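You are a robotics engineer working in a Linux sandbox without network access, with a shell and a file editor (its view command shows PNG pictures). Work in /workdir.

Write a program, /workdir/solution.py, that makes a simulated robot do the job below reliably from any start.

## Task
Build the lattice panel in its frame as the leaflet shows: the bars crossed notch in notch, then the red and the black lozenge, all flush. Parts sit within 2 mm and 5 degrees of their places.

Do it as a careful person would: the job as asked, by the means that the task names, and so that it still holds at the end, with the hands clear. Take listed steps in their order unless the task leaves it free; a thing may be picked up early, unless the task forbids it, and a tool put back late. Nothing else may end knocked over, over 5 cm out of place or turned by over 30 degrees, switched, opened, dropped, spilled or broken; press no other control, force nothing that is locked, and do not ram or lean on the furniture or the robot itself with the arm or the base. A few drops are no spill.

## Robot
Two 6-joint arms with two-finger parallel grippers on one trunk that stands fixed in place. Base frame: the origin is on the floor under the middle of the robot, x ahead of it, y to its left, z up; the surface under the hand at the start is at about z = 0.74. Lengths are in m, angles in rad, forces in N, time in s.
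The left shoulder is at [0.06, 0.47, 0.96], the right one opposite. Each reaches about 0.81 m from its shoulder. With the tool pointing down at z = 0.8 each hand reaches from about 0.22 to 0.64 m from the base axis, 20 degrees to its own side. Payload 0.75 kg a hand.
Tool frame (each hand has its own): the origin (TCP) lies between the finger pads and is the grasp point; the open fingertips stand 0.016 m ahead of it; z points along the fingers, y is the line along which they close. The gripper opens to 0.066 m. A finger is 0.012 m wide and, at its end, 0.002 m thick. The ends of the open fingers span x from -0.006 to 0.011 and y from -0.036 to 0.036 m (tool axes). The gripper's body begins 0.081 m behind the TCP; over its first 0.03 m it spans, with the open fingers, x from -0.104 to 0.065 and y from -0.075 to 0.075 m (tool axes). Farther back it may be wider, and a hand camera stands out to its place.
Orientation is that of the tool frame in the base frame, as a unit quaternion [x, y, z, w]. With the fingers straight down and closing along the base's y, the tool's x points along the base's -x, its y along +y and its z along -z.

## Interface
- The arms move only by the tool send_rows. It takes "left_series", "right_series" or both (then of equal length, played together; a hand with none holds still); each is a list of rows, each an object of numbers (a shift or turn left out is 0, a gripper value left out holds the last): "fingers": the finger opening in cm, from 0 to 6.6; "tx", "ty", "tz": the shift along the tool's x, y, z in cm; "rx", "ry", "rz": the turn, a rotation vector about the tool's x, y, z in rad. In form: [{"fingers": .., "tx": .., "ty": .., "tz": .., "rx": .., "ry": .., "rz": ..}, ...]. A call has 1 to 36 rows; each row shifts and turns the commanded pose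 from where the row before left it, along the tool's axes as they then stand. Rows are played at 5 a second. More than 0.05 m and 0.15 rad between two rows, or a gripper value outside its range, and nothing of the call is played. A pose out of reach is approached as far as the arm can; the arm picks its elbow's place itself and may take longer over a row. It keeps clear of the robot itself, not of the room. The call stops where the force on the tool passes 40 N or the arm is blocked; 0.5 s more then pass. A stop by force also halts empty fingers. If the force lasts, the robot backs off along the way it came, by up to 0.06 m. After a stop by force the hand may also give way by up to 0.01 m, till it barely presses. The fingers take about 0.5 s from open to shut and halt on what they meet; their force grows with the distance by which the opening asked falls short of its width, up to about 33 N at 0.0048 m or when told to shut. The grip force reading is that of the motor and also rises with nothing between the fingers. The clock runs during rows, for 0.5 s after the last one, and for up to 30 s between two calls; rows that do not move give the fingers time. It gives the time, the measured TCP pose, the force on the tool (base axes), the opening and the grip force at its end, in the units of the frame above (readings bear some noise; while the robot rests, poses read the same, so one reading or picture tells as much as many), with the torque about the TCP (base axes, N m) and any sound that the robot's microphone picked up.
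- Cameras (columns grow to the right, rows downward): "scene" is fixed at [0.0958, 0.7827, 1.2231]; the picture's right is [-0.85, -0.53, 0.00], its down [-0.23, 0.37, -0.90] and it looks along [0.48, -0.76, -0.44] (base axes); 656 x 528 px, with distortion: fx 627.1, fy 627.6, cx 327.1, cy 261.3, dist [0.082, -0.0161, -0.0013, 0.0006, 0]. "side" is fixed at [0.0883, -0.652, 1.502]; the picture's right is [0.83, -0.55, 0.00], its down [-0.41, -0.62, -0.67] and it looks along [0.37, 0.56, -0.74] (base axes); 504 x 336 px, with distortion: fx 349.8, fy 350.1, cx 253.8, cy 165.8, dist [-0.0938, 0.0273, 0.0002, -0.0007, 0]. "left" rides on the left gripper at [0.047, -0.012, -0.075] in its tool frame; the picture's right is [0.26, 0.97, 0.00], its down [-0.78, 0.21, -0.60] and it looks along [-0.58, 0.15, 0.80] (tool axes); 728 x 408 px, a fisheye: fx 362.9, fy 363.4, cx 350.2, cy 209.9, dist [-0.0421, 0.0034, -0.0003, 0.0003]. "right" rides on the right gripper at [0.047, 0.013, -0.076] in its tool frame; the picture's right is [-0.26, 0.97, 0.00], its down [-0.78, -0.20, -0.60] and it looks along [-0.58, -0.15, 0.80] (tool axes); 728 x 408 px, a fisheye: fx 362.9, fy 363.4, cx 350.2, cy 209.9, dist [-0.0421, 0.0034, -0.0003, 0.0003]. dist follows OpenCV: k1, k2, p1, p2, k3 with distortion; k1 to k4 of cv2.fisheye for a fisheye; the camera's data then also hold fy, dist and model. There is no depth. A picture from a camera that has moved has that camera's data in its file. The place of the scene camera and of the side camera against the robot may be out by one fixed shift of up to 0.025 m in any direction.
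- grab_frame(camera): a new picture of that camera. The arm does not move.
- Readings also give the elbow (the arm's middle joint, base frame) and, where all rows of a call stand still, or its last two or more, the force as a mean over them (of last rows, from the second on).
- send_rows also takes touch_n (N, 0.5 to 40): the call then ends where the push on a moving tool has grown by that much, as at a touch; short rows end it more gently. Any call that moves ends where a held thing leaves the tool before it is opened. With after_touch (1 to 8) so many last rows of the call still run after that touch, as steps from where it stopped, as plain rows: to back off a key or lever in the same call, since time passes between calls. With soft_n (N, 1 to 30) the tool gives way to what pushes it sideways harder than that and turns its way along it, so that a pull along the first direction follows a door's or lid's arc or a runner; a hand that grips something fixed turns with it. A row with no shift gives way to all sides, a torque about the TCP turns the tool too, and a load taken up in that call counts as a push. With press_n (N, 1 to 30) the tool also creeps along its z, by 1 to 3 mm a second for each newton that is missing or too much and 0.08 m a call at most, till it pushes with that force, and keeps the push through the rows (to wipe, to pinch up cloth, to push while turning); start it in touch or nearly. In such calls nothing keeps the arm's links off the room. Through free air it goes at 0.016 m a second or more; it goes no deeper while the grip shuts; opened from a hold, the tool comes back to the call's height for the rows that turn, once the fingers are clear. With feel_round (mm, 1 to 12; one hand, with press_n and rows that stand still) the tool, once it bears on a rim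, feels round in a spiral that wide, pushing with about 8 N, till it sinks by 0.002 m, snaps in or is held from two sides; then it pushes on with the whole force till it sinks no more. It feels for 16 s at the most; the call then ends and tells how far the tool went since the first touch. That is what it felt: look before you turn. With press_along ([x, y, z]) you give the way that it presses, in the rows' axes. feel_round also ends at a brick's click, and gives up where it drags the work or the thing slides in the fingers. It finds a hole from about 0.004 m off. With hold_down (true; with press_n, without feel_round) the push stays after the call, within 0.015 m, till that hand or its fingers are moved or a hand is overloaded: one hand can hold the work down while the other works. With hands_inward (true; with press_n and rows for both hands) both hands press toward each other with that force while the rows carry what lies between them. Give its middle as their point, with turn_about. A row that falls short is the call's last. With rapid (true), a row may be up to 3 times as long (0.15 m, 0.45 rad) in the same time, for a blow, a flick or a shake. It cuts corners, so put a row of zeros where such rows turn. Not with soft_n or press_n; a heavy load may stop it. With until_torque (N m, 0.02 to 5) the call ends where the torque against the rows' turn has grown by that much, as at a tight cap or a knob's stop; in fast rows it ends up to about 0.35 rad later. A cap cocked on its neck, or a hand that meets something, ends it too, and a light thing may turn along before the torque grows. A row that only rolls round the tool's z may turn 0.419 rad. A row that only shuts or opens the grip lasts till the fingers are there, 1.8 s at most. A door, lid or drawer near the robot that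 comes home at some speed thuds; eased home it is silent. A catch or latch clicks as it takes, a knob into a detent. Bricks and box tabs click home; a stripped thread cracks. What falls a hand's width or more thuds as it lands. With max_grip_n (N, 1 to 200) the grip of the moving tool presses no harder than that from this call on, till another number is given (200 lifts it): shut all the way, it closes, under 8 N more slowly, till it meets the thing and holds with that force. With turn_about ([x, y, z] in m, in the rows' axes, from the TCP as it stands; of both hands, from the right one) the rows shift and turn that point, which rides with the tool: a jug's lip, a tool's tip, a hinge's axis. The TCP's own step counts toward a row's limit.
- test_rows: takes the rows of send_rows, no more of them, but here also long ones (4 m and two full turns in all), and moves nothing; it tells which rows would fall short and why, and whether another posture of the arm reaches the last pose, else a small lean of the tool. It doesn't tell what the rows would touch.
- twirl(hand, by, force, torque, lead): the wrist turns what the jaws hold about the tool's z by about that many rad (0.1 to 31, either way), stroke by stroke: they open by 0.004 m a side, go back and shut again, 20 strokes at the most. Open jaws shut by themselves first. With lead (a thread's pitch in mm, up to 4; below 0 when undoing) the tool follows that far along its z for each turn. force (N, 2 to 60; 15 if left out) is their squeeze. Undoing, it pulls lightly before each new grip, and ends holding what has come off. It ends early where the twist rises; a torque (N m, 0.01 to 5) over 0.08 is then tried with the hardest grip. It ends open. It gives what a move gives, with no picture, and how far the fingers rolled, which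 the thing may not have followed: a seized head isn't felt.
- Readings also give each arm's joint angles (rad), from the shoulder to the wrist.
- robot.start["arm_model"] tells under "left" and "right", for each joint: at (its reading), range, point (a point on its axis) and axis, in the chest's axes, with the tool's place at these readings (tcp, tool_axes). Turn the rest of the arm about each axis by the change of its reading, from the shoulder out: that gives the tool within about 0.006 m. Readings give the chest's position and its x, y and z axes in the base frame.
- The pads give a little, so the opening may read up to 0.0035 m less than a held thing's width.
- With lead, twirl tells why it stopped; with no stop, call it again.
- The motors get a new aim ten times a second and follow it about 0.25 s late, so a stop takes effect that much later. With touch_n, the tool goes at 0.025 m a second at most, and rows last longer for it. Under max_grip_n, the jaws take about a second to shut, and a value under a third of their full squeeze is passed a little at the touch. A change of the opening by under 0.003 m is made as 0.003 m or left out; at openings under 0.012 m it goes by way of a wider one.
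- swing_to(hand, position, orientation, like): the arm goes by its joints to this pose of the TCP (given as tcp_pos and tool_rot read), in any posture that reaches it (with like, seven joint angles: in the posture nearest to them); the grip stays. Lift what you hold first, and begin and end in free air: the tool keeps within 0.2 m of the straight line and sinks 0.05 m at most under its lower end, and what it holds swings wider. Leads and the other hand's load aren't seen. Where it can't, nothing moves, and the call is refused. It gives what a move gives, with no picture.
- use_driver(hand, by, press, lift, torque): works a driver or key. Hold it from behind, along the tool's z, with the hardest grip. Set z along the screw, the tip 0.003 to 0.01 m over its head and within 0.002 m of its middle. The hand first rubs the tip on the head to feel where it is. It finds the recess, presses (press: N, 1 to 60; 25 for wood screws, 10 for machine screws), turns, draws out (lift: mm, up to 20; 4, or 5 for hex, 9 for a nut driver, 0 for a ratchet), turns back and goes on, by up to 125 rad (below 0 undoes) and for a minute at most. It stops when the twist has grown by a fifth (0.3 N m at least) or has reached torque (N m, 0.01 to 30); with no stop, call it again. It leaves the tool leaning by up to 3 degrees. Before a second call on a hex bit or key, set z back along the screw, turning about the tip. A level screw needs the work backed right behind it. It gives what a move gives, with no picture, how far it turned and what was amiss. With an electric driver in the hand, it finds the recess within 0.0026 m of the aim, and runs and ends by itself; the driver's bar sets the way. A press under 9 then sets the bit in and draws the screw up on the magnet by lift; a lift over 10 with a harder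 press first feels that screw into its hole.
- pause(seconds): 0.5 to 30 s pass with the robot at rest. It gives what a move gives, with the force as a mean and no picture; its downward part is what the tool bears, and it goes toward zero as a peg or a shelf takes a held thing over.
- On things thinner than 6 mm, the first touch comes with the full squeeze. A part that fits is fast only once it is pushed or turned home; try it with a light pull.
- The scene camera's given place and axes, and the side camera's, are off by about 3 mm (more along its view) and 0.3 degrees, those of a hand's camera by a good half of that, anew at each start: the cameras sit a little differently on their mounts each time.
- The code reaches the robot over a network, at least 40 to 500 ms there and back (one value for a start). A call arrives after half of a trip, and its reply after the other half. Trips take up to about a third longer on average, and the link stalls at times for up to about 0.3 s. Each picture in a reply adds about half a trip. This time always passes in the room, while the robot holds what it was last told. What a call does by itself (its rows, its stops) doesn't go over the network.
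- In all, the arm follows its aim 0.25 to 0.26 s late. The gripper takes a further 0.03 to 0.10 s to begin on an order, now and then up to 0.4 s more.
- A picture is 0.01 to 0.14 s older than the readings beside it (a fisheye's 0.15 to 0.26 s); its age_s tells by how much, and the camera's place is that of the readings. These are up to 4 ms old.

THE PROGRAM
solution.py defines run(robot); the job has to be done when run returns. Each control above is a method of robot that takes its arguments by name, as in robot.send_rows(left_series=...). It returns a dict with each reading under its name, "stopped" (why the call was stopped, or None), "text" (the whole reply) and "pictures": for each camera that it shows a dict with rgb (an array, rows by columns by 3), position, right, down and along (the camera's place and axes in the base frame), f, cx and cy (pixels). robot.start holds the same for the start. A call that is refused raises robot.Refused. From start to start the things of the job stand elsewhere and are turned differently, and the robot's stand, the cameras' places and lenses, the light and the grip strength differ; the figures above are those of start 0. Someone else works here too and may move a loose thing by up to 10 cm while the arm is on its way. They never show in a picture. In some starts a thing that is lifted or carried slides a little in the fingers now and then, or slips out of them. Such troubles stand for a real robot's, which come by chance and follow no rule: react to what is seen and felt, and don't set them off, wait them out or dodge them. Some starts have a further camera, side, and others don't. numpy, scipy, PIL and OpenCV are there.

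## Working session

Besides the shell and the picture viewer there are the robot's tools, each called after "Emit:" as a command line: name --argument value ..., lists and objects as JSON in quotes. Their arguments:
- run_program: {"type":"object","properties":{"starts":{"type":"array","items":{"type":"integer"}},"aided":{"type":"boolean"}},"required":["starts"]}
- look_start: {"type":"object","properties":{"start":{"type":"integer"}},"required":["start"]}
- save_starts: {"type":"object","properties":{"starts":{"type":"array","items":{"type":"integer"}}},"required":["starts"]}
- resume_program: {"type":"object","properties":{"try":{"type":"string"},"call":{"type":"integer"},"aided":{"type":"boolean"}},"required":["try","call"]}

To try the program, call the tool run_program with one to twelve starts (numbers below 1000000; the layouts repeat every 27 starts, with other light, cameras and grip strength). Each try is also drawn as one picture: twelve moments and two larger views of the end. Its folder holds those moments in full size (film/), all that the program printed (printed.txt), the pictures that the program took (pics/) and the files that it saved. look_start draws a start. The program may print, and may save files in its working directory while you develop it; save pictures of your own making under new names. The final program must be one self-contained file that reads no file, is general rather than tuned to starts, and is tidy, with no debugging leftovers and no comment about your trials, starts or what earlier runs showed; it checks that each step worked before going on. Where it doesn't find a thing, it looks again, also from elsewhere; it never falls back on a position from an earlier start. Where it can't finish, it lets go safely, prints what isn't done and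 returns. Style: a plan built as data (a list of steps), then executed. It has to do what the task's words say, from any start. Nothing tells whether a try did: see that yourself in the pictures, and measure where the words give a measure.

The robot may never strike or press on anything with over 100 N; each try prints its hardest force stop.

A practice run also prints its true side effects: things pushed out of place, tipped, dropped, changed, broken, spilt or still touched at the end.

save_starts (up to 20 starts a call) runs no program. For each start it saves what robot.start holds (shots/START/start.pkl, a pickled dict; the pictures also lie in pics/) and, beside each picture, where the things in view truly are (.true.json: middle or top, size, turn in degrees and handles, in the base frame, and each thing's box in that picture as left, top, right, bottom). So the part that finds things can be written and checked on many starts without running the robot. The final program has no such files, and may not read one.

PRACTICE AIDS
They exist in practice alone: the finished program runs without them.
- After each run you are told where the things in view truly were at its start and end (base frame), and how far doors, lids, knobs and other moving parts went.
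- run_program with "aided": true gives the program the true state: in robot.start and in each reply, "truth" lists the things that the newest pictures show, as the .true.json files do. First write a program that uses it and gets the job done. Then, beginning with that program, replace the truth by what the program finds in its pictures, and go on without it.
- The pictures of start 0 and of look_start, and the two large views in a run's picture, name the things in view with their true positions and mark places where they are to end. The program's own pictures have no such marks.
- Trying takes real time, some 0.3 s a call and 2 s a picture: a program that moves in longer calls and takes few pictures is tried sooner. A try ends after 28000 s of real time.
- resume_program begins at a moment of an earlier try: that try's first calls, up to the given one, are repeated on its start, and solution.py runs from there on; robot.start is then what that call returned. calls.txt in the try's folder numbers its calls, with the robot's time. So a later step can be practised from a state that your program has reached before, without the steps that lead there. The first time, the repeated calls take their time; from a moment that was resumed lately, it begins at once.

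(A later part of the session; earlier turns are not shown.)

```bash
cd /workdir && cat src/f_routes.py src/g_skills.py
```

```text
# ---------------------------------------------------------------- choosing grips and routes
# Every choice has a cost: about 1 is a little awkward, and infinite cannot be done.

LEANS = np.arange(-25, 46, 5) * DEG
RELAY_COST, HANDOVER_COST, SLIDE_COST = 2.5, 8.0, 30.0
RELEASE = 15 * MM


def grip_pose(offset, height, lean):
    """The tool's pose in a part's place, with the fingertips at this offset and height."""
    return hand_pose((offset, 0, height), 0, lean) @ pose(-TIP)


def grips(part):
    """Tool poses in a part's place and their costs: a row for each point to hold it by, a column for each lean."""
    if part.flat:
        points = [(-29, 7, 0)] if part.kind == "bar" else [(-18, 6, 0)]
        lean_costs = np.where((LEANS > 0) & (LEANS < 32 * DEG), np.abs(LEANS - 15 * DEG) * 3, np.inf)
    else:
        points = ([(-29, 8, 0), (29, 8, 0.4), (-87, 8, 4)] if part.kind == "bar" else
                  [(-4, 9, 0), (-4, 6.5, 0.3), (1, 9, 0.15), (1, 6.5, 0.4), (-14, 7, 1)])
        lean_costs = np.maximum(LEANS / (35 * DEG), -LEANS / (22 * DEG)) ** 2 + 1.5 * ramp(LEANS, 35 * DEG, 45 * DEG)
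    poses = [[grip_pose(offset * MM, part.size[2] / 2 - depth * MM, lean) for lean in LEANS] for offset, depth, _ in points]
    return np.array(poses), np.array(points)[:, 2:] + lean_costs


def hand_costs(bench, arm, tools):
    """The arm's effort at these poses, as far as the gripper's body stays clear of the work and the leaflet."""
    cost = arm.effort(tools)
    reached = np.isfinite(cost)
    body = carry(tools[reached], BODY)
    clear = (body[..., 2].min(-1) > PANEL + 8 * MM) & (distance_to(bench.leaflet, body).min(-1) > 10 * MM)
    cost[reached] += np.where(clear, 0, np.inf)
    return cost


def crowding(blocks, points):
    """The cost of sets of points coming close to the blocks."""
    middle = points.reshape(-1, 3).mean(0)
    reach = norm(points - middle).max() + 5 * MM
    nearest = distance_to([b for b in blocks if distance_to([b], middle) < reach], points).min(-1)
    return np.where(nearest > -2 * MM, 6 * ramp(nearest, 2.5 * MM, -2 * MM) ** 2, np.inf)


def ways_to_take(bench, arm, part):
    """Cost, tool pose and opening for each grip, either way round.

    A slat that is hard to reach may be met askew: the closing fingers then turn and tip it into line.
    """
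    poses, base = grips(part)
    obstacles = list(bench.obstacles(part)) + ([] if part.flat else [np.array([np.r_[Z, TABLE]])])
    best, tools, openings = np.full((2,) + base.shape, np.inf), np.zeros((2,) + poses.shape), np.zeros((2,) + base.shape)
    options = [(0, 0, 15, 0), (0, 0, 7, 0.8)]
    if part.kind != "bar" and not part.flat and bench.floor_under(part) == TABLE:
        options += [(twist, tip, 15 + abs(twist) * 0.55, 2 + (twist / 28) ** 2 + (tip / 14) ** 2)
                    for tip in (0, 14, -14, 27, -27) for twist in (0, 15, -15, 30, -30, 45, -45) if twist or tip]
    for twist, tip, play, extra in options:
        if extra > best.min() + 1:
            continue
        skew = spin(Z, twist * DEG) @ spin(X, tip * DEG)
        askew = skew @ poses
        askew[..., :3, 3] += (carry(poses, [TIP]) - carry(askew, [TIP]))[..., 0, :]
        candidates = (part.place @ HALF_TURNS)[:, None, None] @ askew
        opening = part.size[1] + play * MM
        cost = base + extra + hand_costs(bench, arm, candidates)
        better = cost < best
        if better.any():
            cost[better] += crowding(obstacles, carry(candidates[better], finger_points(opening)))
            if twist:
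                cost += min(6, crowding(obstacles, carry(raised(part.place @ spin(Z, twist * DEG), 3 * MM), part.outline)))
            better = cost < best
            best[better], tools[better], openings[better] = cost[better], candidates[better], opening
    return best, tools, openings


def seat_crowding(slot, poses):
    """These tool poses on a part, as they lie in the frame either way round, and what they cost there."""
    around = [(SHAPES["frame"], np.eye(4))] + [(other.shape, other.pose) for other in SLOTS[:6] if other is not slot]
    local = (slot.place @ HALF_TURNS).reshape((2,) + (1,) * (poses.ndim - 2) + (4, 4)) @ poses
    steep = 8 * ramp(-poses[..., 2, 2], np.cos(36 * DEG), np.cos(44 * DEG))
    return local, steep + crowding(blocks_of(around), carry(local, finger_points(RELEASE - 4 * MM)))


def seat_costs(bench, arm, slot, poses):
    local, cost = seat_crowding(slot, poses)
    return cost + hand_costs(bench, arm, bench.frame @ local)


def free_spots(bench, part, avoid=()):
    """Level places on the table where a part can stand with room for the fingers, and their costs."""
    xs, ys = np.meshgrid(np.arange(0.25, 0.7, 0.016), np.arange(-0.56, 0.6, 0.02))
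    middles = np.c_[xs.ravel(), ys.ravel(), np.full(xs.size, TABLE + 3 * MM)]
    room = bench.room(middles, part)
    places = np.array([spin(Z, yaw) for yaw in np.arange(0, 180, 15) * DEG])[None].repeat((room > 21 * MM).sum(), 0)
    places[..., :3, 3] = middles[room > 21 * MM, None]
    axis = carry(places, np.linspace(-0.5, 0.5, 9)[:, None] * X * part.size[0])
    least = np.minimum(bench.room(axis, part), distance_to(avoid, axis)).min(-1)
    places[..., 2, 3] = TABLE + part.size[2] / 2
    cost = ramp(least, 30 * MM, 12 * MM) + 1.5 * ramp(-distance_to(bench.table, axis).max(-1), 50 * MM, 12 * MM)
    return places[least > 12 * MM], cost[least > 12 * MM]


def spot_costs(bench, arm, spots, poses):
    """The cost of each of these tool poses at each spot, either way round: an array of 2 by spots by poses."""
    return hand_costs(bench, arm, (spots @ HALF_TURNS[:, None])[:, :, None] @ poses)


class Relay:
    """The spots where a part may be stood on its way to a slot, and the cost of going on from each."""

    def __init__(self, bench, slot, part=None):
        poses, base = grips(slot)
        self.spots, self.onward = free_spots(bench, part or slot)
        self.direct = {hand: seat_costs(bench, arm, slot, poses).min(0) for hand, arm in bench.arms.items()}
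        self.at_spots = {hand: spot_costs(bench, arm, self.spots, poses[0]).min(0) for hand, arm in bench.arms.items()}
        self.onward += RELAY_COST + np.min([(self.at_spots[h] + (base + self.direct[h]).min(0)).min(1) for h in HANDS], 0)

    def finish(self, hand):
        """For each grip of this hand, the least cost of getting the part into the slot."""
        return np.minimum(self.direct[hand], (self.at_spots[hand] + self.onward[:, None]).min(0, initial=np.inf))


@dataclass
class Take:
    cost: float
    arm: Arm
    part: Part
    grip: np.ndarray = None     # the tool's pose in the part's place; None where the part has to be slid clear first
    opening: float = 0.0


def roll_after_handover(giver, roll):
    return (roll - SIDE[giver.hand]) % 4


def best_take(bench, part, roll, finish):
    """The cheapest way to take a part that is to end with this roll, given each hand's further costs by grip."""
    takes = []
    for hand, arm in bench.arms.items():
        cost, tools, openings = ways_to_take(bench, arm, part)
        if part.flat:
            ends = np.array([roll_after_handover(arm, way.roll) for way in (part, part.turned())])
            cost += np.where((ends == roll) | (part.kind != "bar"), HANDOVER_COST, np.inf)[:, None, None]
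            takes.append(Take(SLIDE_COST + slide_pose(bench, arm, part)[0], arm, part))
        else:
            cost += finish(hand) if part.roll == roll else np.inf
        at = np.unravel_index(cost.argmin(), cost.shape)
        takes.append(Take(cost[at], arm, part, inverse(part.place) @ tools[at], openings[at]))
    return min(takes, key=lambda take: take.cost)


def slide_pose(bench, arm, part):
    """The cost and the tool's pose for resting the shut fingertips on top of a part."""
    top = part.place[:3, 3] + Z * part.size[2] / 2
    options = list(itertools.product(np.arange(-90, 91, 15) * DEG, np.arange(0, 41, 10) * DEG))
    tools = np.array([hand_pose(top, yaw, lean) @ pose(-TIP) for yaw, lean in options])
    cost = hand_costs(bench, arm, tools) + np.array(options)[:, 1] * 2 + crowding(bench.obstacles(part), carry(tools, finger_points(0)))
    return cost.min(), tools[cost.argmin()]


# ---------------------------------------------------------------- where the frame can go

FRAME_RIM = np.concatenate([carry(spin(Z, k * np.pi / 2), [(FRAME_OUT, y, -20 * MM) for y in np.linspace(-1, 1, 45) * FRAME_OUT])
                            for k in range(4)])
RAIL_GRIPS = np.array([spin(Z, k * np.pi / 2) @ level(122 * MM, along * PITCH / 2, 0, 90 * DEG) @ half @ grip_pose(0, -10 * MM, lean * DEG)
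                       for k in range(4) for along in (-3, -1, 1, 3) for half in HALF_TURNS for lean in (-15, 0, 15, 30)])
RAIL_OPENING = 32 * MM


def swept_block(bench, shift):
    corners = carry(bench.frame, FRAME_RIM)[:, :2]
    return upright_block(np.concatenate([corners, corners + shift[:2]]), PANEL)


def in_the_way(bench, shift):
    """The loose parts that the frame would meet on this shift."""
    steps = np.linspace(0, 1, 2 + int(norm(shift) / 0.02))[1:, None, None] * shift
    back, slab = inverse(bench.frame), FRAME_SLAB.blocks
    room = lambda points: distance_to(slab, carry(back, points) * (1, 1, 0) - 10 * MM * Z).min()
    outlines = [(part, carry(part.place, part.outline)) for part in bench.loose]
    return [part for part, points in outlines if room(points - steps) < min(9 * MM, room(points) - 1 * MM)]


def can_shift(bench, shift):
    """Whether the frame stays on the table and clear of the fixtures on this shift."""
    rim = carry(bench.frame, FRAME_RIM)
    room = lambda points: np.minimum(distance_to(bench.fixtures, points), distance_to(bench.leaflet, points)).min()
    path = rim + np.linspace(0, 1, 2 + int(norm(shift) / 0.02))[1:, None, None] * shift
    return distance_to(bench.table, rim + shift).max() < 35 * MM and room(path) > min(10 * MM, room(rim) - 2 * MM)


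def rail_grip(bench, shift):
    """The cost, the arm and its grip on a rail for shifting the frame. A pull in line with its middle is best."""
    tools = bench.frame @ RAIL_GRIPS
    arm_of_force = tools[:, :3, 3] + tools[:, :3, :3] @ TIP - bench.frame[:3, 3]
    cost = (np.cross(arm_of_force, unit(shift))[:, 2] / 0.045) ** 2 + (arm_of_force @ shift < 0) + (1 + tools[:, 2, 2]) * 5
    beside = finger_points(RAIL_OPENING)
    blocks = np.concatenate([blocks_of(bench.panel()[1:] + bench.others()), bench.fixtures])
    cost += crowding(blocks, carry(tools, beside)) + crowding(bench.fixtures, carry(pose(shift) @ tools, beside))
    totals = [(cost + hand_costs(bench, arm, tools) + hand_costs(bench, arm, pose(shift) @ tools), arm) for arm in bench.arms.values()]
    total, arm = min(totals, key=lambda option: option[0].min())
    return total.min(), arm, RAIL_GRIPS[total.argmin()]


def best_shift(bench, slots):
    """The shift of the frame, maybe none, that best brings these slots within reach; the first one has to be."""
    shifts = [np.array([x, y, 0]) * MM for x in range(-200, 31, 10) for y in range(-120, 121, 10) if np.hypot(x, y) > 15]
    shifts = np.array([np.zeros(3)] + [shift for shift in shifts if can_shift(bench, shift)])
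    frames = np.array([pose(shift) @ bench.frame for shift in shifts])
    totals = np.where(norm(shifts) > 0, 10 + 50 * norm(shifts), 0)
    for slot in slots:
        poses, base = grips(slot)
        local, cost = seat_crowding(slot, poses)
        usable = np.isfinite(cost + base)
        tools = frames[:, None] @ local[usable]
        costs = [(hand_costs(bench, arm, tools) + (cost + base)[usable]).min(1)
                 + RELAY_COST * (hand == ("right" if slot.kind == "bar" else "left")) * (2 if slot.kind == "bar" else 0.4)
                 for hand, arm in bench.arms.items()]
        totals += np.minimum(np.min(costs, 0), 1000 if slot is slots[0] else 25)
    best, least = shifts[0], totals[0]
    for k in np.argsort(totals):
        if totals[k] < least:
            total = totals[k] + sum(RELAY_COST * (4 if p.kind == "bar" or p.flat else 1) for p in in_the_way(bench, shifts[k]))
            total += rail_grip(bench, shifts[k])[0] if total < least else 0
            if total < least:
                best, least = shifts[k], total
    note("shift", shift=best, cost=least, unshifted=totals[0])  # dbg
    return best


# ---------------------------------------------------------------- looking closely

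def planar(place, shift, yaw):
    return spread(place, (shift, shift, 1e-3), (1e-3, 1e-3, yaw))


def sight_frame(bench, view, held=None):
    """Updates the frame's place from a view; gives its pose as that view's arm has to take it."""
    shape, known = SHAPES["frame"], bench.frame
    scenery = bench.panel()[1:] + ([(held.shape, held.pose)] if held else [])
    for shift, yaw, radii in ((2, 0.7, (10, 5, 3, 2)), (10, 4, (28, 16, 8, 3, 2))):
        doubt, slack = planar(known, shift, yaw), camera_spread(view, known, 0.7, 0.15)
        found = fit(view, shape, known, doubt + slack, scenery, radii)
        note("frame", shape="frame", pose=found.pose, support=found.support, seen=found.seen, step=gap(found.pose, known))  # dbg
        if found.support > 0.6:
            bench.frame = nudged(known, doubt @ np.linalg.solve(doubt + slack, gap(found.pose, known)))
            return found.pose
    raise Trouble("the frame is not where it was")


def squared(place):
    """A held part's place in the tool's axes, as the two pads line it up."""
    axis = place[:3, 1] * np.sign(place[1, 1])
    out = pose(TIP) @ pose(rotation=turn(unit(np.cross(axis, Y)) * np.arccos(min(1.0, axis[1])))) @ pose(-TIP) @ place
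    out[1, 3] = 0
    return out


def sight_held(arm, view):
    """Measures how the part sits in the fingers; gives it in the base frame."""
    held = arm.held
    guess = view.tool @ squared(held.place)
    pinch = carry(view.tool, TIP)
    fits = []
    for slide, sink, pitch in [(0, 0, 0)] + list(itertools.product((0, 6, -6), (0, 4), (0, 10, -10, 22, -22)))[1:]:
        start = nudged(pose(pinch), np.r_[guess[:3, :3] @ (slide * MM, 0, -sink * MM), guess[:3, 1] * pitch * DEG]) @ pose(-pinch) @ guess
        doubt = spread(start, (2.5, 0.4, 1.5), (1, 2.5, 0.4), pinch)
        fits.append(fit(view, held.shape, held.at(start).pose, doubt, radii=(12, 6, 3, 2)))
        if fits[0].support > 0.7:
            break
    found = max(fits, key=lambda f: f.support - 0.1 * (f is not fits[0]))
    note("held", shape=held.kind, pose=found.pose, support=found.support, tries=len(fits), step=gap(inverse(guess) @ found.pose, held.at(np.eye(4)).pose))  # dbg
    if found.support > 0.4:
        held.pose = inverse(view.tool) @ found.pose
    return held.moved(view.tool)


def viewing_pose(part, grip):
    """Where the camera sees all of a part that is to be taken with this grip."""
    behind = part.size[0] / 2 + (carry(grip, TIP) @ grip[:3, 0] if part.kind == "bar" else 0) * -1
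    tool = part.place @ grip @ pose((behind - 15 * MM, 0, -0.045 - 0.17 * part.size[0]))
    return raised(tool, max(0.0, CARRYING_HEIGHT - carry(tool, TIP)[2]))


def sight_loose(bench, view, part):
    """Finds a loose part anew close by. Tells whether it lies as it was thought to."""
    yaws = yaw_of(part.place) + np.arange(-12, 13, 3) * DEG
    ground = Ground.around(part.place, part.size[0] / 2 + 0.04)
    score, rough = ground.matches([view], part.shape, part.place[2, 3] + part.size[2] / 2 - 2 * MM, yaws, 1, 12 * MM)[0]
    scenery = bench.panel() + bench.others(part)
    options = [recognise([view], part.kind, start, bench.floor_under(part), (14, 7, 3, 2), scenery) for start in (part.place, rough)]
    support, found = max(options, key=lambda option: option[0])
    step = gap(found.place, part.place)
    note("loose", shape=part.kind, pose=found.pose, support=support, score=score, step=step, roll=(part.roll, found.roll))  # dbg
    if support < 0.45:
        raise Trouble(f"a {NAMES[part.kind]} is not where it was")
    as_thought = found.roll == part.roll and norm(step[:3]) < 7 * MM and norm(step[3:]) < 7 * DEG
    part.place, part.roll = found.place, found.roll
    return as_thought


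def sight_slot(bench, view, frame, slot):
    """How well the view shows a part in the slot, and how far its higher end stands proud."""
    seat = frame @ slot.place
    scenery = [(SHAPES["frame"], frame)] + [(other.shape, frame @ other.pose) for other in bench.filled if other is not slot]
    radii = (3, 3, 2) if slot.kind == "bar" else (6, 3, 2)
    fits = [fit(view, slot.shape, slot.at(raised(seat, lift * MM)).pose, spread(seat, (0.4, 0.4, 1.5), (1, 0.7, 0.3)), scenery, radii)
            for lift in (0, 4, 10)]
    found = max(fits, key=lambda f: f.support - 0.08 * (f is not fits[0]))
    ends = carry(inverse(seat) @ found.pose, np.outer((-0.5, 0.5), X * slot.size[0]))[:, 2]
    note("slot", shape=slot.kind, pose=found.pose, support=[f.support for f in fits], seen=found.seen, ends=ends, slot=SLOTS.index(slot))  # dbg
    return found.support, ends.max()


# ---------------------------------------------------------------- handling parts

NAMES = {"bar": "bar", "red": "red slat", "black": "black slat"}


def check_hold(arm):
    if arm.opening < arm.held.size[1] - 3.5 * MM or arm.opening > arm.held.size[1] + 2 * MM:
        raise Trouble(f"the {arm.hand} hand has no proper hold of the {NAMES[arm.held.kind]}")


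def close_on(arm, part):
    """Shuts the fingers on a part and notes how it sits in them."""
    held = part.at(squared(inverse(arm.tool) @ part.place))
    arm.held = held if held.place[0, 0] < 0 else held.turned()
    arm.set_fingers(0)
    check_hold(arm)


def let_go(arm, play=8 * MM):
    """Eases off any push, then opens a little. Gives the part where it was left."""
    arm.glide(arm.tool)
    part = arm.held.moved(arm.tool)
    arm.held = None
    arm.set_fingers(part.size[1] + play)
    return part


def pick(bench, take):
    """Takes a loose part. Tells whether it did; a part that lies otherwise than thought needs a new choice."""
    arm, part = take.arm, take.part
    note("pick", hand=arm.hand, kind=part.kind, place=part.place, grip=take.grip, cost=take.cost, opening=take.opening)  # dbg
    bench.travel(arm, viewing_pose(part, take.grip), OPEN)
    if not sight_loose(bench, arm.look(), part):
        return False
    target = part.place @ take.grip
    arm.glide(raised(target, 16 * MM), 20 * MM, take.opening)
    arm.glide(target, 6 * MM)
    note("reach", miss=gap(inverse(part.place) @ arm.tool, take.grip))  # dbg
    if norm(gap(arm.tool, target)[:3]) > 2.5 * MM:
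        arm.glide(target, 3 * MM)
    if arm.tool[2, 3] - target[2, 3] > 4 * MM:
        raise Trouble(f"the fingers came down on something by the {NAMES[part.kind]}")
    bench.loose.remove(part)
    close_on(arm, part)
    arm.glide(raised(arm.tool, 14 * MM), 8 * MM)
    check_hold(arm)
    return True


def hover(bench, arm, place):
    """Brings the held part just over a place and measures how it sits in the fingers."""
    height = CARRYING_HEIGHT - 12 * MM + arm.held.size[2] / 2 - place[2, 3]
    bench.travel(arm, raised(place, height) @ inverse(arm.held.place))
    check_hold(arm)
    view = arm.look()
    return view, sight_held(arm, view)


def set_down(bench, arm, spots, costs):
    """Stands the held part on the best of these spots."""
    costs = costs + spot_costs(bench, arm, spots, inverse(arm.held.place)[None])[..., 0]
    if not np.isfinite(costs).any():
        raise Trouble("there is no room to put the part down")
    way, index = np.unravel_index(costs.argmin(), costs.shape)
    spot = spots[index] @ HALF_TURNS[way]
    note("set_down", hand=arm.hand, spot=spot)  # dbg
    hover(bench, arm, spot)
    at = lambda height: raised(spot, height * MM) @ inverse(arm.held.place)
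    arm.glide(at(5), 14 * MM)
    arm.follow([at(height) for height in (2, -1, -4)])
    check_hold(arm)
    part = let_go(arm, 14 * MM)
    note("left", miss=gap(inverse(spot) @ part.place, np.eye(4)))  # dbg
    part.place = level(*part.place[:2, 3], spot[2, 3], yaw_of(part.place))
    bench.loose.append(part)
    arm.glide(raised(arm.tool, 16 * MM), 8 * MM)
    return part


def work_in(arm, seat):
    """Lowers the held part into its seat, circling where it catches. Tells whether it went home."""
    def at(x, y, z, yaw=0.0):
        return seat @ level(x * MM, y * MM, z * MM, yaw * DEG) @ inverse(arm.held.place)

    def height():
        note("height", at=gap(inverse(seat) @ arm.tool @ arm.held.place, np.eye(4)))  # dbg
        check_hold(arm)
        return (inverse(seat) @ arm.tool @ arm.held.place)[2, 3] / MM

    arm.glide(at(0, 0, 23.5), 5 * MM)
    miss = gap(arm.tool, at(0, 0, 23.5))
    if norm(miss[:2]) > 1.3 * MM:
        arm.glide(at(0, 0, 23), 3 * MM)
    height()  # dbg
    for heights, through in (((21, 18, 15, 12), 16.5), ((8, 4, 0, -3, -6), 4)):
        arm.follow([at(0, 0, z) for z in heights])
        for attempt in range(4):
            if (now := height()) < through:
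                break
            if attempt == 3:
                return False
            radii = np.r_[np.linspace(0.5, 1, 6), np.linspace(1, 0, 6)] * (2 + 0.6 * attempt)
            arm.follow([at(r * np.cos(t), r * np.sin(t), now - 7 - 2 * attempt, 0.4 * r * np.sin(0.6 * t))
                        for t, r in zip(np.arange(12) * 1.05 + 2 * attempt, radii)])
    arm.follow([at(0, 0, z) for z in (-11, -16)])
    return height() < 3


def insert(bench, arm, slot):
    """Fits the held part into its slot. Tells whether it did; if not, the part is still in the hand."""
    for attempt in range(3):
        costs = seat_costs(bench, arm, slot, inverse(arm.held.place)[None])[:, 0]
        if not np.isfinite(costs.min()):
            return False
        seat = slot.place @ HALF_TURNS[costs.argmin()]
        note("insert", hand=arm.hand, slot=SLOTS.index(slot), cost=costs.min(), held=arm.held.place)  # dbg
        view, held = hover(bench, arm, bench.frame @ seat)
        frame = sight_frame(bench, view, held)
        if np.isfinite(seat_costs(bench, arm, slot, inverse(arm.held.place)[None]).min()) and work_in(arm, frame @ seat):
            break
        arm.glide(raised(arm.tool, 24 * MM), 6 * MM)
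    else:
        return False
    grip = inverse(let_go(arm).place) @ arm.tool
    bench.filled.append(slot)
    arm.glide(raised(arm.tool, 18 * MM), 8 * MM)
    bench.travel(arm, bench.cleared(arm, viewing_pose(slot.at(bench.frame @ seat), grip)), OPEN)
    view = arm.look()
    sight_slot(bench, view, sight_frame(bench, view), slot)
    return True


def hand_over(bench, giver):
    """Passes a part that lay flat to the other hand, which takes it by its faces. Gives that arm."""
    side = SIDE[giver.hand]
    taker = bench.arms["right" if side > 0 else "left"]
    upright = spin(X, side * np.pi / 2)
    place = level(0.36, 0, 0.86, 0) @ spin(X, -side * 45 * DEG)
    bench.travel(giver, place @ inverse(giver.held.place))
    check_hold(giver)
    held = sight_held(giver, giver.look())
    part = Part(held.kind, held.place @ upright, roll_after_handover(giver, held.roll))
    grip = grip_pose((29 if part.kind == "bar" else 14) * MM, 0, -10 * DEG)
    bench.travel(taker, part.place @ grip @ pose((10 * MM, 0, -50 * MM)), 30 * MM, alone=False)
    view = taker.look()
    found = fit(view, part.shape, part.pose, spread(part.place, 2, 1.5), radii=(20, 10, 5, 3, 2))
    note("offered", shape=part.kind, pose=found.pose, support=found.support, step=gap(found.pose, part.pose))  # dbg
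    if found.support > 0.4:
        part.pose = found.pose
    taker.glide(part.place @ grip @ pose(-14 * MM * Z), 14 * MM)
    taker.glide(part.place @ grip, 5 * MM)
    note("reach", miss=gap(inverse(part.place) @ taker.tool, grip))  # dbg
    close_on(taker, part)
    let_go(giver, 16 * MM)
    giver.glide(giver.tool @ pose(-50 * MM * Z), 12 * MM)
    check_hold(taker)
    sight_held(taker, taker.look())
    return taker


def slide_clear(bench, arm, part):
    """Draws a flat part out into the open under a fingertip, so that there is room to grip it."""
    tool = slide_pose(bench, arm, part)[1]
    bench.travel(arm, viewing_pose(part, inverse(part.place) @ tool), OPEN)
    if not sight_loose(bench, arm.look(), part):
        return
    outline = carry(part.place, part.outline * (1, 1, 0))
    start = bench.room(outline, part).min()
    options = []
    for length, angle in itertools.product((15, 30, 45), np.arange(0, 360, 20) * DEG):
        shift = turn(Z * angle) @ X * length * MM
        room = bench.room(outline + np.linspace(0.2, 1, 5)[:, None, None] * shift, part).min(1)
        options.append((min(room[-1], 25 * MM) - 0.1 * norm(shift) - (room.min() < min(start, 3 * MM)), shift))
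    shift = max(options, key=lambda option: option[0])[1]
    tool = slide_pose(bench, arm, part)[1]
    note("slide", shift=shift, place=part.place)  # dbg
    arm.glide(raised(tool, 10 * MM), 16 * MM, 0)
    arm.follow([raised(tool, -depth * MM) for depth in (-6, -2, 2, 6, 9)])
    arm.follow(between(raised(tool, -9 * MM), pose(shift) @ raised(tool, -9 * MM), 2 + int(norm(shift) / (4 * MM))))
    part.place = pose((arm.tool - tool)[:3, 3] * (1, 1, 0)) @ part.place
    arm.glide(raised(arm.tool, 20 * MM), 6 * MM)


def drag_frame(bench, shift):
    """Shifts the frame over the table by one of its rails."""
    cost, arm, grip = rail_grip(bench, shift)
    if not np.isfinite(cost):
        raise Trouble("no rail of the frame can be gripped")
    note("drag", hand=arm.hand, shift=shift, grip=grip, frame=bench.frame)  # dbg
    bench.travel(arm, raised(bench.frame @ grip, 60 * MM), OPEN)
    target = sight_frame(bench, arm.look()) @ grip
    arm.glide(raised(target, 18 * MM), 20 * MM, RAIL_OPENING)
    arm.glide(target, 6 * MM)
    arm.set_fingers(0)
    if not 14 * MM < arm.opening < 23 * MM:
        raise Trouble("the hand missed the frame's rail")
    start = arm.tool
    goal = pose(shift) @ start
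    arm.glide(goal, 8 * MM, free=False)
    lag = gap(goal, arm.tool)[:3].clip(-8 * MM, 8 * MM) * (1, 1, 0)
    arm.follow([pose(lag * 0.5) @ goal, pose(lag * 0.8) @ goal])
    arm.glide(arm.tool)
    moved = arm.tool @ inverse(start) @ bench.frame
    bench.frame = level(*moved[:2, 3], PANEL, yaw_of(moved))
    note("dragged", lag=lag, miss=gap(arm.tool, goal))  # dbg
    arm.set_fingers(RAIL_OPENING)
    arm.glide(raised(arm.tool, 18 * MM), 8 * MM)
    bench.travel(arm, bench.cleared(arm, hand_pose(bench.frame[:3, 3] + (-0.1, 0.03 * SIDE[arm.hand], 0.16))), OPEN)
    sight_frame(bench, arm.look())
```

```bash
cd /workdir && cat src/z_main.py dev/wrap.py lib.py dev/ed.py dev/l1.py
```

```text
# ---------------------------------------------------------------- the steps

def look_over(bench):
    """Photographs the table, calibrates both arms on the frame and takes stock."""
    views = []
    for hand in ("right", "left"):
        bench.arms[hand].jump(resting_pose(hand))
    for arm in bench.arms.values():
        own = bench.take_views(arm, TABLE_VIEWS)
        arm.model.cast = colour_cast(own)
        views += [view.calibrate(arm.model) for view in own]
        views += bench.take_views(arm, FRAME_VIEWS, find_frame(views)[1][:2, 3])
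    models, bench.frame, sightings = calibrate(views, {hand: arm.model for hand, arm in bench.arms.items()})
    for hand, arm in bench.arms.items():
        arm.model = models[hand]
    note("cal", models={h: vars(models[h]) for h in HANDS}, frame=bench.frame, n=len(sightings))  # dbg
    bench.home = bench.frame
    bench.take_stock(views)


def look_again(bench):
    """Finds the frame and the loose parts anew."""
    views = [view for arm in bench.arms.values() for view in bench.take_views(arm, TABLE_VIEWS)]
    rough = find_frame(views)[1]
    rough = level(*rough[:3, 3], yaw_of(bench.frame) + wrap(yaw_of(rough) - yaw_of(bench.frame), np.pi / 2))
    if norm(gap(rough, bench.frame)[:2]) > 20 * MM:
        bench.home = nudged(bench.home, gap(rough, bench.frame))
    bench.frame = rough
    for view in showing(views, Part("frame", rough), 3):
        sight_frame(bench, view)
    bench.take_stock(views)


def get_hold(bench, choose):
    """Gets a part into a hand, held by its faces, by the way that choose() names; gives that arm."""
    for _ in range(6):
        take = choose()
        if take is None or not np.isfinite(take.cost):
            raise Trouble("no such part is in sight and within reach")
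        if take.grip is None:
            slide_clear(bench, take.arm, take.part)
        elif pick(bench, take):
            return hand_over(bench, take.arm) if take.arm.held.flat else take.arm
    raise Trouble("the part cannot be taken")


def move_frame(bench, shift):
    """Stands aside what is in the way, then shifts the frame."""
    for part in in_the_way(bench, shift):
        arm = get_hold(bench, lambda: best_take(bench, part, 0 if part.flat else part.roll, lambda hand: 0))
        spots, costs = free_spots(bench, arm.held, [swept_block(bench, shift)])
        set_down(bench, arm, spots, costs + 3 * norm(spots[:, :2, 3] - bench.frame[:2, 3] - shift[:2]))
    drag_frame(bench, shift)


def bring_within_reach(bench, slots):
    shift = best_shift(bench, slots)
    if shift.any():
        move_frame(bench, shift)


def fill(bench, slot):
    """Fetches a part for the slot and fits it, standing it down for a new grip or the other hand where that helps."""
    if slot not in bench.filled and not np.isfinite([seat_costs(bench, arm, slot, grips(slot)[0]).min() for arm in bench.arms.values()]).any():
        bring_within_reach(bench, [slot] + [other for other in SLOTS if other is not slot and other not in bench.filled])
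    for _ in range(4):
        if slot in bench.filled:
            return
        relay = Relay(bench, slot)
        arm = get_hold(bench, lambda: min((best_take(bench, part, slot.roll, relay.finish) for part in bench.loose if part.kind == slot.kind),
                                          key=lambda take: take.cost, default=None))
        grip = inverse(arm.held.place)[None]
        by_spot = (relay.onward + spot_costs(bench, arm, relay.spots, grip)[..., 0]).min(initial=np.inf)
        if seat_costs(bench, arm, slot, grip).min() > by_spot + 1 or not insert(bench, arm, slot):
            relay = Relay(bench, slot)
            set_down(bench, arm, relay.spots, relay.onward)
    if slot not in bench.filled:
        raise Trouble("the part does not go in")


def put_frame_back(bench):
    shift = gap(bench.home, bench.frame)[:3] * (1, 1, 0)
    if norm(shift) > 25 * MM:
        shares = [share for share in np.arange(0.9, 0.1, -0.1) if can_shift(bench, share * shift)]
        if shares:
            move_frame(bench, shift * shares[0])


def withdraw(bench):
    for arm in bench.arms.values():
        bench.travel(arm, resting_pose(arm.hand), OPEN, alone=False)


def free_hands(bench):
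    """Puts down whatever a hand still holds and lifts both clear."""
    for arm in bench.arms.values():
        if arm.held is not None and arm.opening < 3 * MM:
            arm.held = None
        if arm.held is None:
            arm.set_fingers(max(arm.opening + 8 * MM, RELEASE) if arm.opening < 40 * MM else OPEN)
        if arm.tool[2, 3] < 0.85:
            arm.glide(raised(arm.tool, 45 * MM))
        arm.jump(bench.cleared(arm, raised(arm.tool, 10 * MM)))
        if arm.held is not None:
            spots, costs = free_spots(bench, arm.held)
            set_down(bench, arm, spots, costs + 3 * norm(spots[:, :2, 3] - arm.tool[:2, 3]))


@dataclass
class Step:
    text: str
    action: object
    arguments: tuple = ()


def slot_name(slot):
    name = ("lower bar", "", "upper bar")[slot.roll] if slot.kind == "bar" else NAMES[slot.kind]
    return f"{name} {[other for other in SLOTS if (other.kind, other.roll) == (slot.kind, slot.roll)].index(slot) + 1}"


PLAN = [Step("look over the table", look_over),
        Step("bring the frame within reach", bring_within_reach, (SLOTS,)),
        *[Step(f"fit {slot_name(slot)}", fill, (slot,)) for slot in SLOTS],
        Step("put the frame back", put_frame_back),
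        Step("take the hands away", withdraw)]


def attempt(bench, step, tries=4):
    """Does a step; after any trouble it frees the hands, looks again and has another go."""
    for count in range(tries):
        try:
            if count:
                free_hands(bench)
                look_again(bench)
            note("step", text=step.text)  # dbg
            step.action(bench, *step.arguments)
            return True
        except Trouble as trouble:
            print(f"{step.text}: {trouble}")
            note("trouble", text=str(trouble))  # dbg
    return False


def run(robot):
    bench = Bench({hand: Arm(robot, hand) for hand in HANDS})
    for index, step in enumerate(PLAN):
        if not attempt(bench, step):
            free_hands(bench)
            withdraw(bench)
            print("Not done: " + ", ".join(left.text for left in PLAN[index:-1]))
            return
    print("The panel is built.")

NOTES=[];CALLS=[]
def note(tag,**k): NOTES.append(dict(tag=tag,call=len(CALLS),**k))
class Recorder:
    def __init__(s,robot): s.r=robot;s.start=robot.start;s.Refused=robot.Refused
    def __getattr__(s,name):
        def f(**k):
            try: out=getattr(s.r,name)(**k)
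            except s.Refused as e:
                CALLS.append(dict(name=name,args=k,refused=str(e)));raise
            CALLS.append(dict(name=name,args=k,out={a:b for a,b in out.items() if a not in('pictures','truth')},pics={c:{a:b for a,b in p.items() if a!='rgb'} for c,p in (out.get('pictures') or {}).items()}))
            if len(CALLS)%100==0: dump(s)
            return out
        return f
def dump(s):
    import pickle
    pickle.dump(dict(start={a:b for a,b in s.start.items() if a!='pictures'},pics={c:{a:b for a,b in p.items() if a!='rgb'} for c,p in s.start['pictures'].items()},calls=CALLS,notes=NOTES),open('log.pkl','wb'))
_run=run
def run(robot):
    import time,traceback;t=time.time();r=Recorder(robot)
    try: _run(r)
    except Exception: print(traceback.format_exc()[-900:])
    dump(r);print('real %.0f cpu %.0f calls %d'%(time.time()-t,time.process_time(),len(CALLS)))
import glob,pickle,time,json,sys,os
for _f in sorted(glob.glob('/workdir/src/[a-y]_*.py')): exec(compile(open(_f).read(),_f,'exec'))
from tt import truth
np.set_printoptions(precision=2,suppress=True,linewidth=170)
def oldviews(path): return [View(l['h'],l['pic'],l['r']) for l in pickle.load(open(path,'rb')) if 'pic' in l]
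def big(v,z=2): return cv2.resize(v.rgb[...,::-1],None,fx=z,fy=z,interpolation=cv2.INTER_CUBIC)
def dots(im,uv,col,z=2,r=8):
    for u in uv:
        if abs(u).max()<2000: cv2.circle(im,(int((u[0]+.5)*z*8-4),int((u[1]+.5)*z*8-4)),r,col,-1,cv2.LINE_AA,3)
    return im
def show(v,items,z=2,im=None,scen=()):
    im=big(v,z) if im is None else im
    for sh,pl in items:
        P,t,o,rim,seen=visible_edges(v,sh,pl,[s for s in list(items)+list(scen) if s[1] is not pl])
        if len(P)==0: continue
        f,n,good=find_edges(v,sh.cue,P,t,o,rim,2);uv=v.pixels(P);ok=good&(abs(((f-uv)*n).sum(1))<1.2)
        dots(im,uv[ok&rim],(0,255,0),z);dots(im,uv[ok&~rim],(255,255,0),z);dots(im,uv[~ok&rim],(0,0,255),z);dots(im,uv[~ok&~rim],(255,0,255),z,5)
    return im
def sheet(ims,n,name='v/a.png',scale=1):
    ims=list(ims);ims+=[ims[0]*0]*(-len(ims)%n)
    im=np.vstack([np.hstack(ims[i:i+n]) for i in range(0,len(ims),n)])
    cv2.imwrite(name,cv2.resize(im,None,fx=scale,fy=scale,interpolation=cv2.INTER_AREA))
def note(*a,**k): pass
class Run:
    def __init__(s,pat,base=None):
        s.dir=sorted(glob.glob(f'/workdir/runs/{pat}'))[-1];d=pickle.load(open(s.dir+'/log.pkl','rb'));s.__dict__.update(d)
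        if base: b=Run(base);s.given,s.models=b.given,b.models
        else:
            s.given={h:inverse(read_pose(s.start,h))@camera_pose(s.pics[h]) for h in HANDS}
            c=[n for n in s.notes if n['tag']=='cal'];s.models={h:ArmModel(**c[-1]['models'][h]) if c else ArmModel(h,s.given[h]) for h in HANDS}
        s.shots=[i+1 for i,c in enumerate(s.calls) if c['name']=='grab_frame']
        s.files=sorted([f for f in glob.glob(s.dir+'/pics/*.png') if '/000_' not in f],key=lambda f:int(os.path.basename(f).split('_')[0]))
        if base: s.files=s.files[-len(s.shots):]
    def picture(s,n):
        c=s.calls[n-1];h=c['args']['camera'];return dict(c['pics'][h],rgb=cv2.imread(s.files[s.shots.index(n)])[...,::-1].copy())
    def view(s,n):
        h=s.calls[n-1]['args']['camera'];w=[c['out'][h+'_grip_width'] for c in s.calls[:n] if h+'_grip_width' in c.get('out',{})]
        return View(h,s.picture(n),w[-1],s.given[h]).calibrate(s.models[h])
    def drawn(s,n,z=1):
        im=show(s.view(n),[(SHAPES[k['shape']],k['pose']) for k in s.notes if k['call']==n and 'shape' in k],z)
        cv2.putText(im,str(n),(5,20),0,.7,(0,255,255),2);return im
def surveyed(s):
    "views, models, frame of a recorded survey"
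    if os.path.exists(f'/workdir/runs/007_start{s}') and not glob.glob(f'/workdir/runs/0[1-9][2-9]_start{s}'):
        L=[l for l in pickle.load(open(f'/workdir/runs/007_start{s}/log.pkl','rb')) if 'pic' in l]
        M,F=pickle.load(open(f'/workdir/v/cal{s}.pkl','rb'))
        V=[View(l['h'],l['pic'],.066,inverse(read_pose(l['r'],l['h']))@camera_pose(l['pic'])) for l in L]
        return [v.calibrate(M[v.hand]) for v in V],M,F
    R=Run(f'*_start{s}');c=[n for n in R.notes if n['tag']=='cal'][0]
    return [R.view(n) for n in R.shots if n<=c['call']],R.models,c['frame']
def sub(f,a,b,c=1):
    f='/workdir/src/'+{'a':'a_geom','b':'b_vision','c':'c_arm','d':'d_scene','e':'e_bench','f':'f_routes','g':'g_skills','z':'z_main'}.get(f,f)+'.py'
    s=open(f).read();assert s.count(a)>=1,(f,a[:60]);assert c==0 or s.count(a)==1,('many',a[:60]);open(f,'w').write(s.replace(a,b))
def redef(f,name,text,indent=''):
    "replace a whole def (or class) by text"
    import re
    f='/workdir/src/'+{'a':'a_geom','b':'b_vision','c':'c_arm','d':'d_scene','e':'e_bench','f':'f_routes','g':'g_skills','z':'z_main'}.get(f,f)+'.py'
    L=open(f).read().split('\n');i=[k for k,l in enumerate(L) if re.match(indent+r'(def|class) '+name+r'\b',l)];assert len(i)==1,(name,i);i=i[0]
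    j=i+1
    while j<len(L) and (not L[j].strip() or L[j].startswith(indent+' ')): j+=1
    while not L[j-1].strip(): j-=1
    if text.strip(): L[i:j]=text.strip('\n').split('\n')
    else:
        while j<len(L) and not L[j].strip(): j+=1
        L[i:j]=[]
    open(f,'w').write('\n'.join(L))
from lib import *
# timeline of notes: l1.py RUN [from to]
R=Run(sys.argv[1]);a,b=(int(sys.argv[2]),int(sys.argv[3])) if len(sys.argv)>3 else (0,1e9)
np.set_printoptions(precision=1,suppress=True,linewidth=200)
def mm(v): return np.r_[v[:3]/MM,v[3:]/DEG] if len(v)==6 else v/MM
def pl(m): return '(%d %d %d|%d)'%(*m[:3,3]/MM,yaw_of(m)/DEG)
def lean(g): return np.arctan2(g[0,2],-g[2,2])/DEG
for n in R.notes:
    if not a<=n['call']<=b: continue
    t=n['tag'];o=R.calls[n['call']-1].get('out',{}) if n['call'] else {}
    if t=='follow':
        if '-f' in sys.argv: s='%s n=%d miss %s w=%.1f F=%s'%(n['hand'],n['n'],mm(gap(n['tool'],n['target'])),o[n['hand']+'_grip_width']/MM,np.array(o[n['hand']+'_wrist_force']))+pl(n['tool'])
        else: continue
    elif t=='stock': s=' '.join(p['kind'][:3]+str(p['roll'])+pl(p['place']) for p in n['loose'])
    elif t=='cal': s='%d %s'%(n['n'],pl(n['frame']))
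    elif t=='shift': s='%s %.1f %.1f'%(n['shift']/MM,n['cost'],n['unshifted'])
    elif t in('step','trouble'): s='== '+n['text']
    elif t=='pick': s='%s %s %s tip %s lean %d cost %.1f open %.0f'%(n['hand'],n['kind'],pl(n['place']),carry(n['grip'],TIP)/MM,lean(n['grip']),n['cost'],n['opening']/MM)
    elif t=='loose': s='sup %.2f score %.2f %s %s'%(n['support'],n['score'],mm(n['step']),n['roll'])
    elif t in('reach','left'): s=str(mm(n['miss']))
    elif t=='held': s='sup %.2f tries %d %s'%(n['support'],n['tries'],mm(n['step']))
    elif t in('frame','offered'): s='sup %.2f seen %.2f %s'%(n['support'],n.get('seen',0),mm(n['step']))
    elif t=='insert': s='%s slot %d cost %.1f lean %d'%(n['hand'],n['slot'],n['cost'],lean(inverse(n['held'])))
    elif t=='height': s=str(mm(n['at']))
    elif t=='slot': s='sup %s seen %.2f ends %s'%(np.round(np.array(n['support'])*100),n['seen'],n['ends']/MM)
    elif t=='set_down': s=n['hand']+pl(n['spot'])
    elif t=='drag': s='%s %s %s'%(n['hand'],n['shift']/MM,carry(n['grip'],TIP)/MM)
    elif t=='dragged': s='%s %s'%(n['lag']/MM,mm(n['miss']))
    else: s=str({k:v for k,v in n.items() if k not in('tag','call','pose')})
    print(n['call'],'%ds'%o.get('clock',0),t,s)
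```

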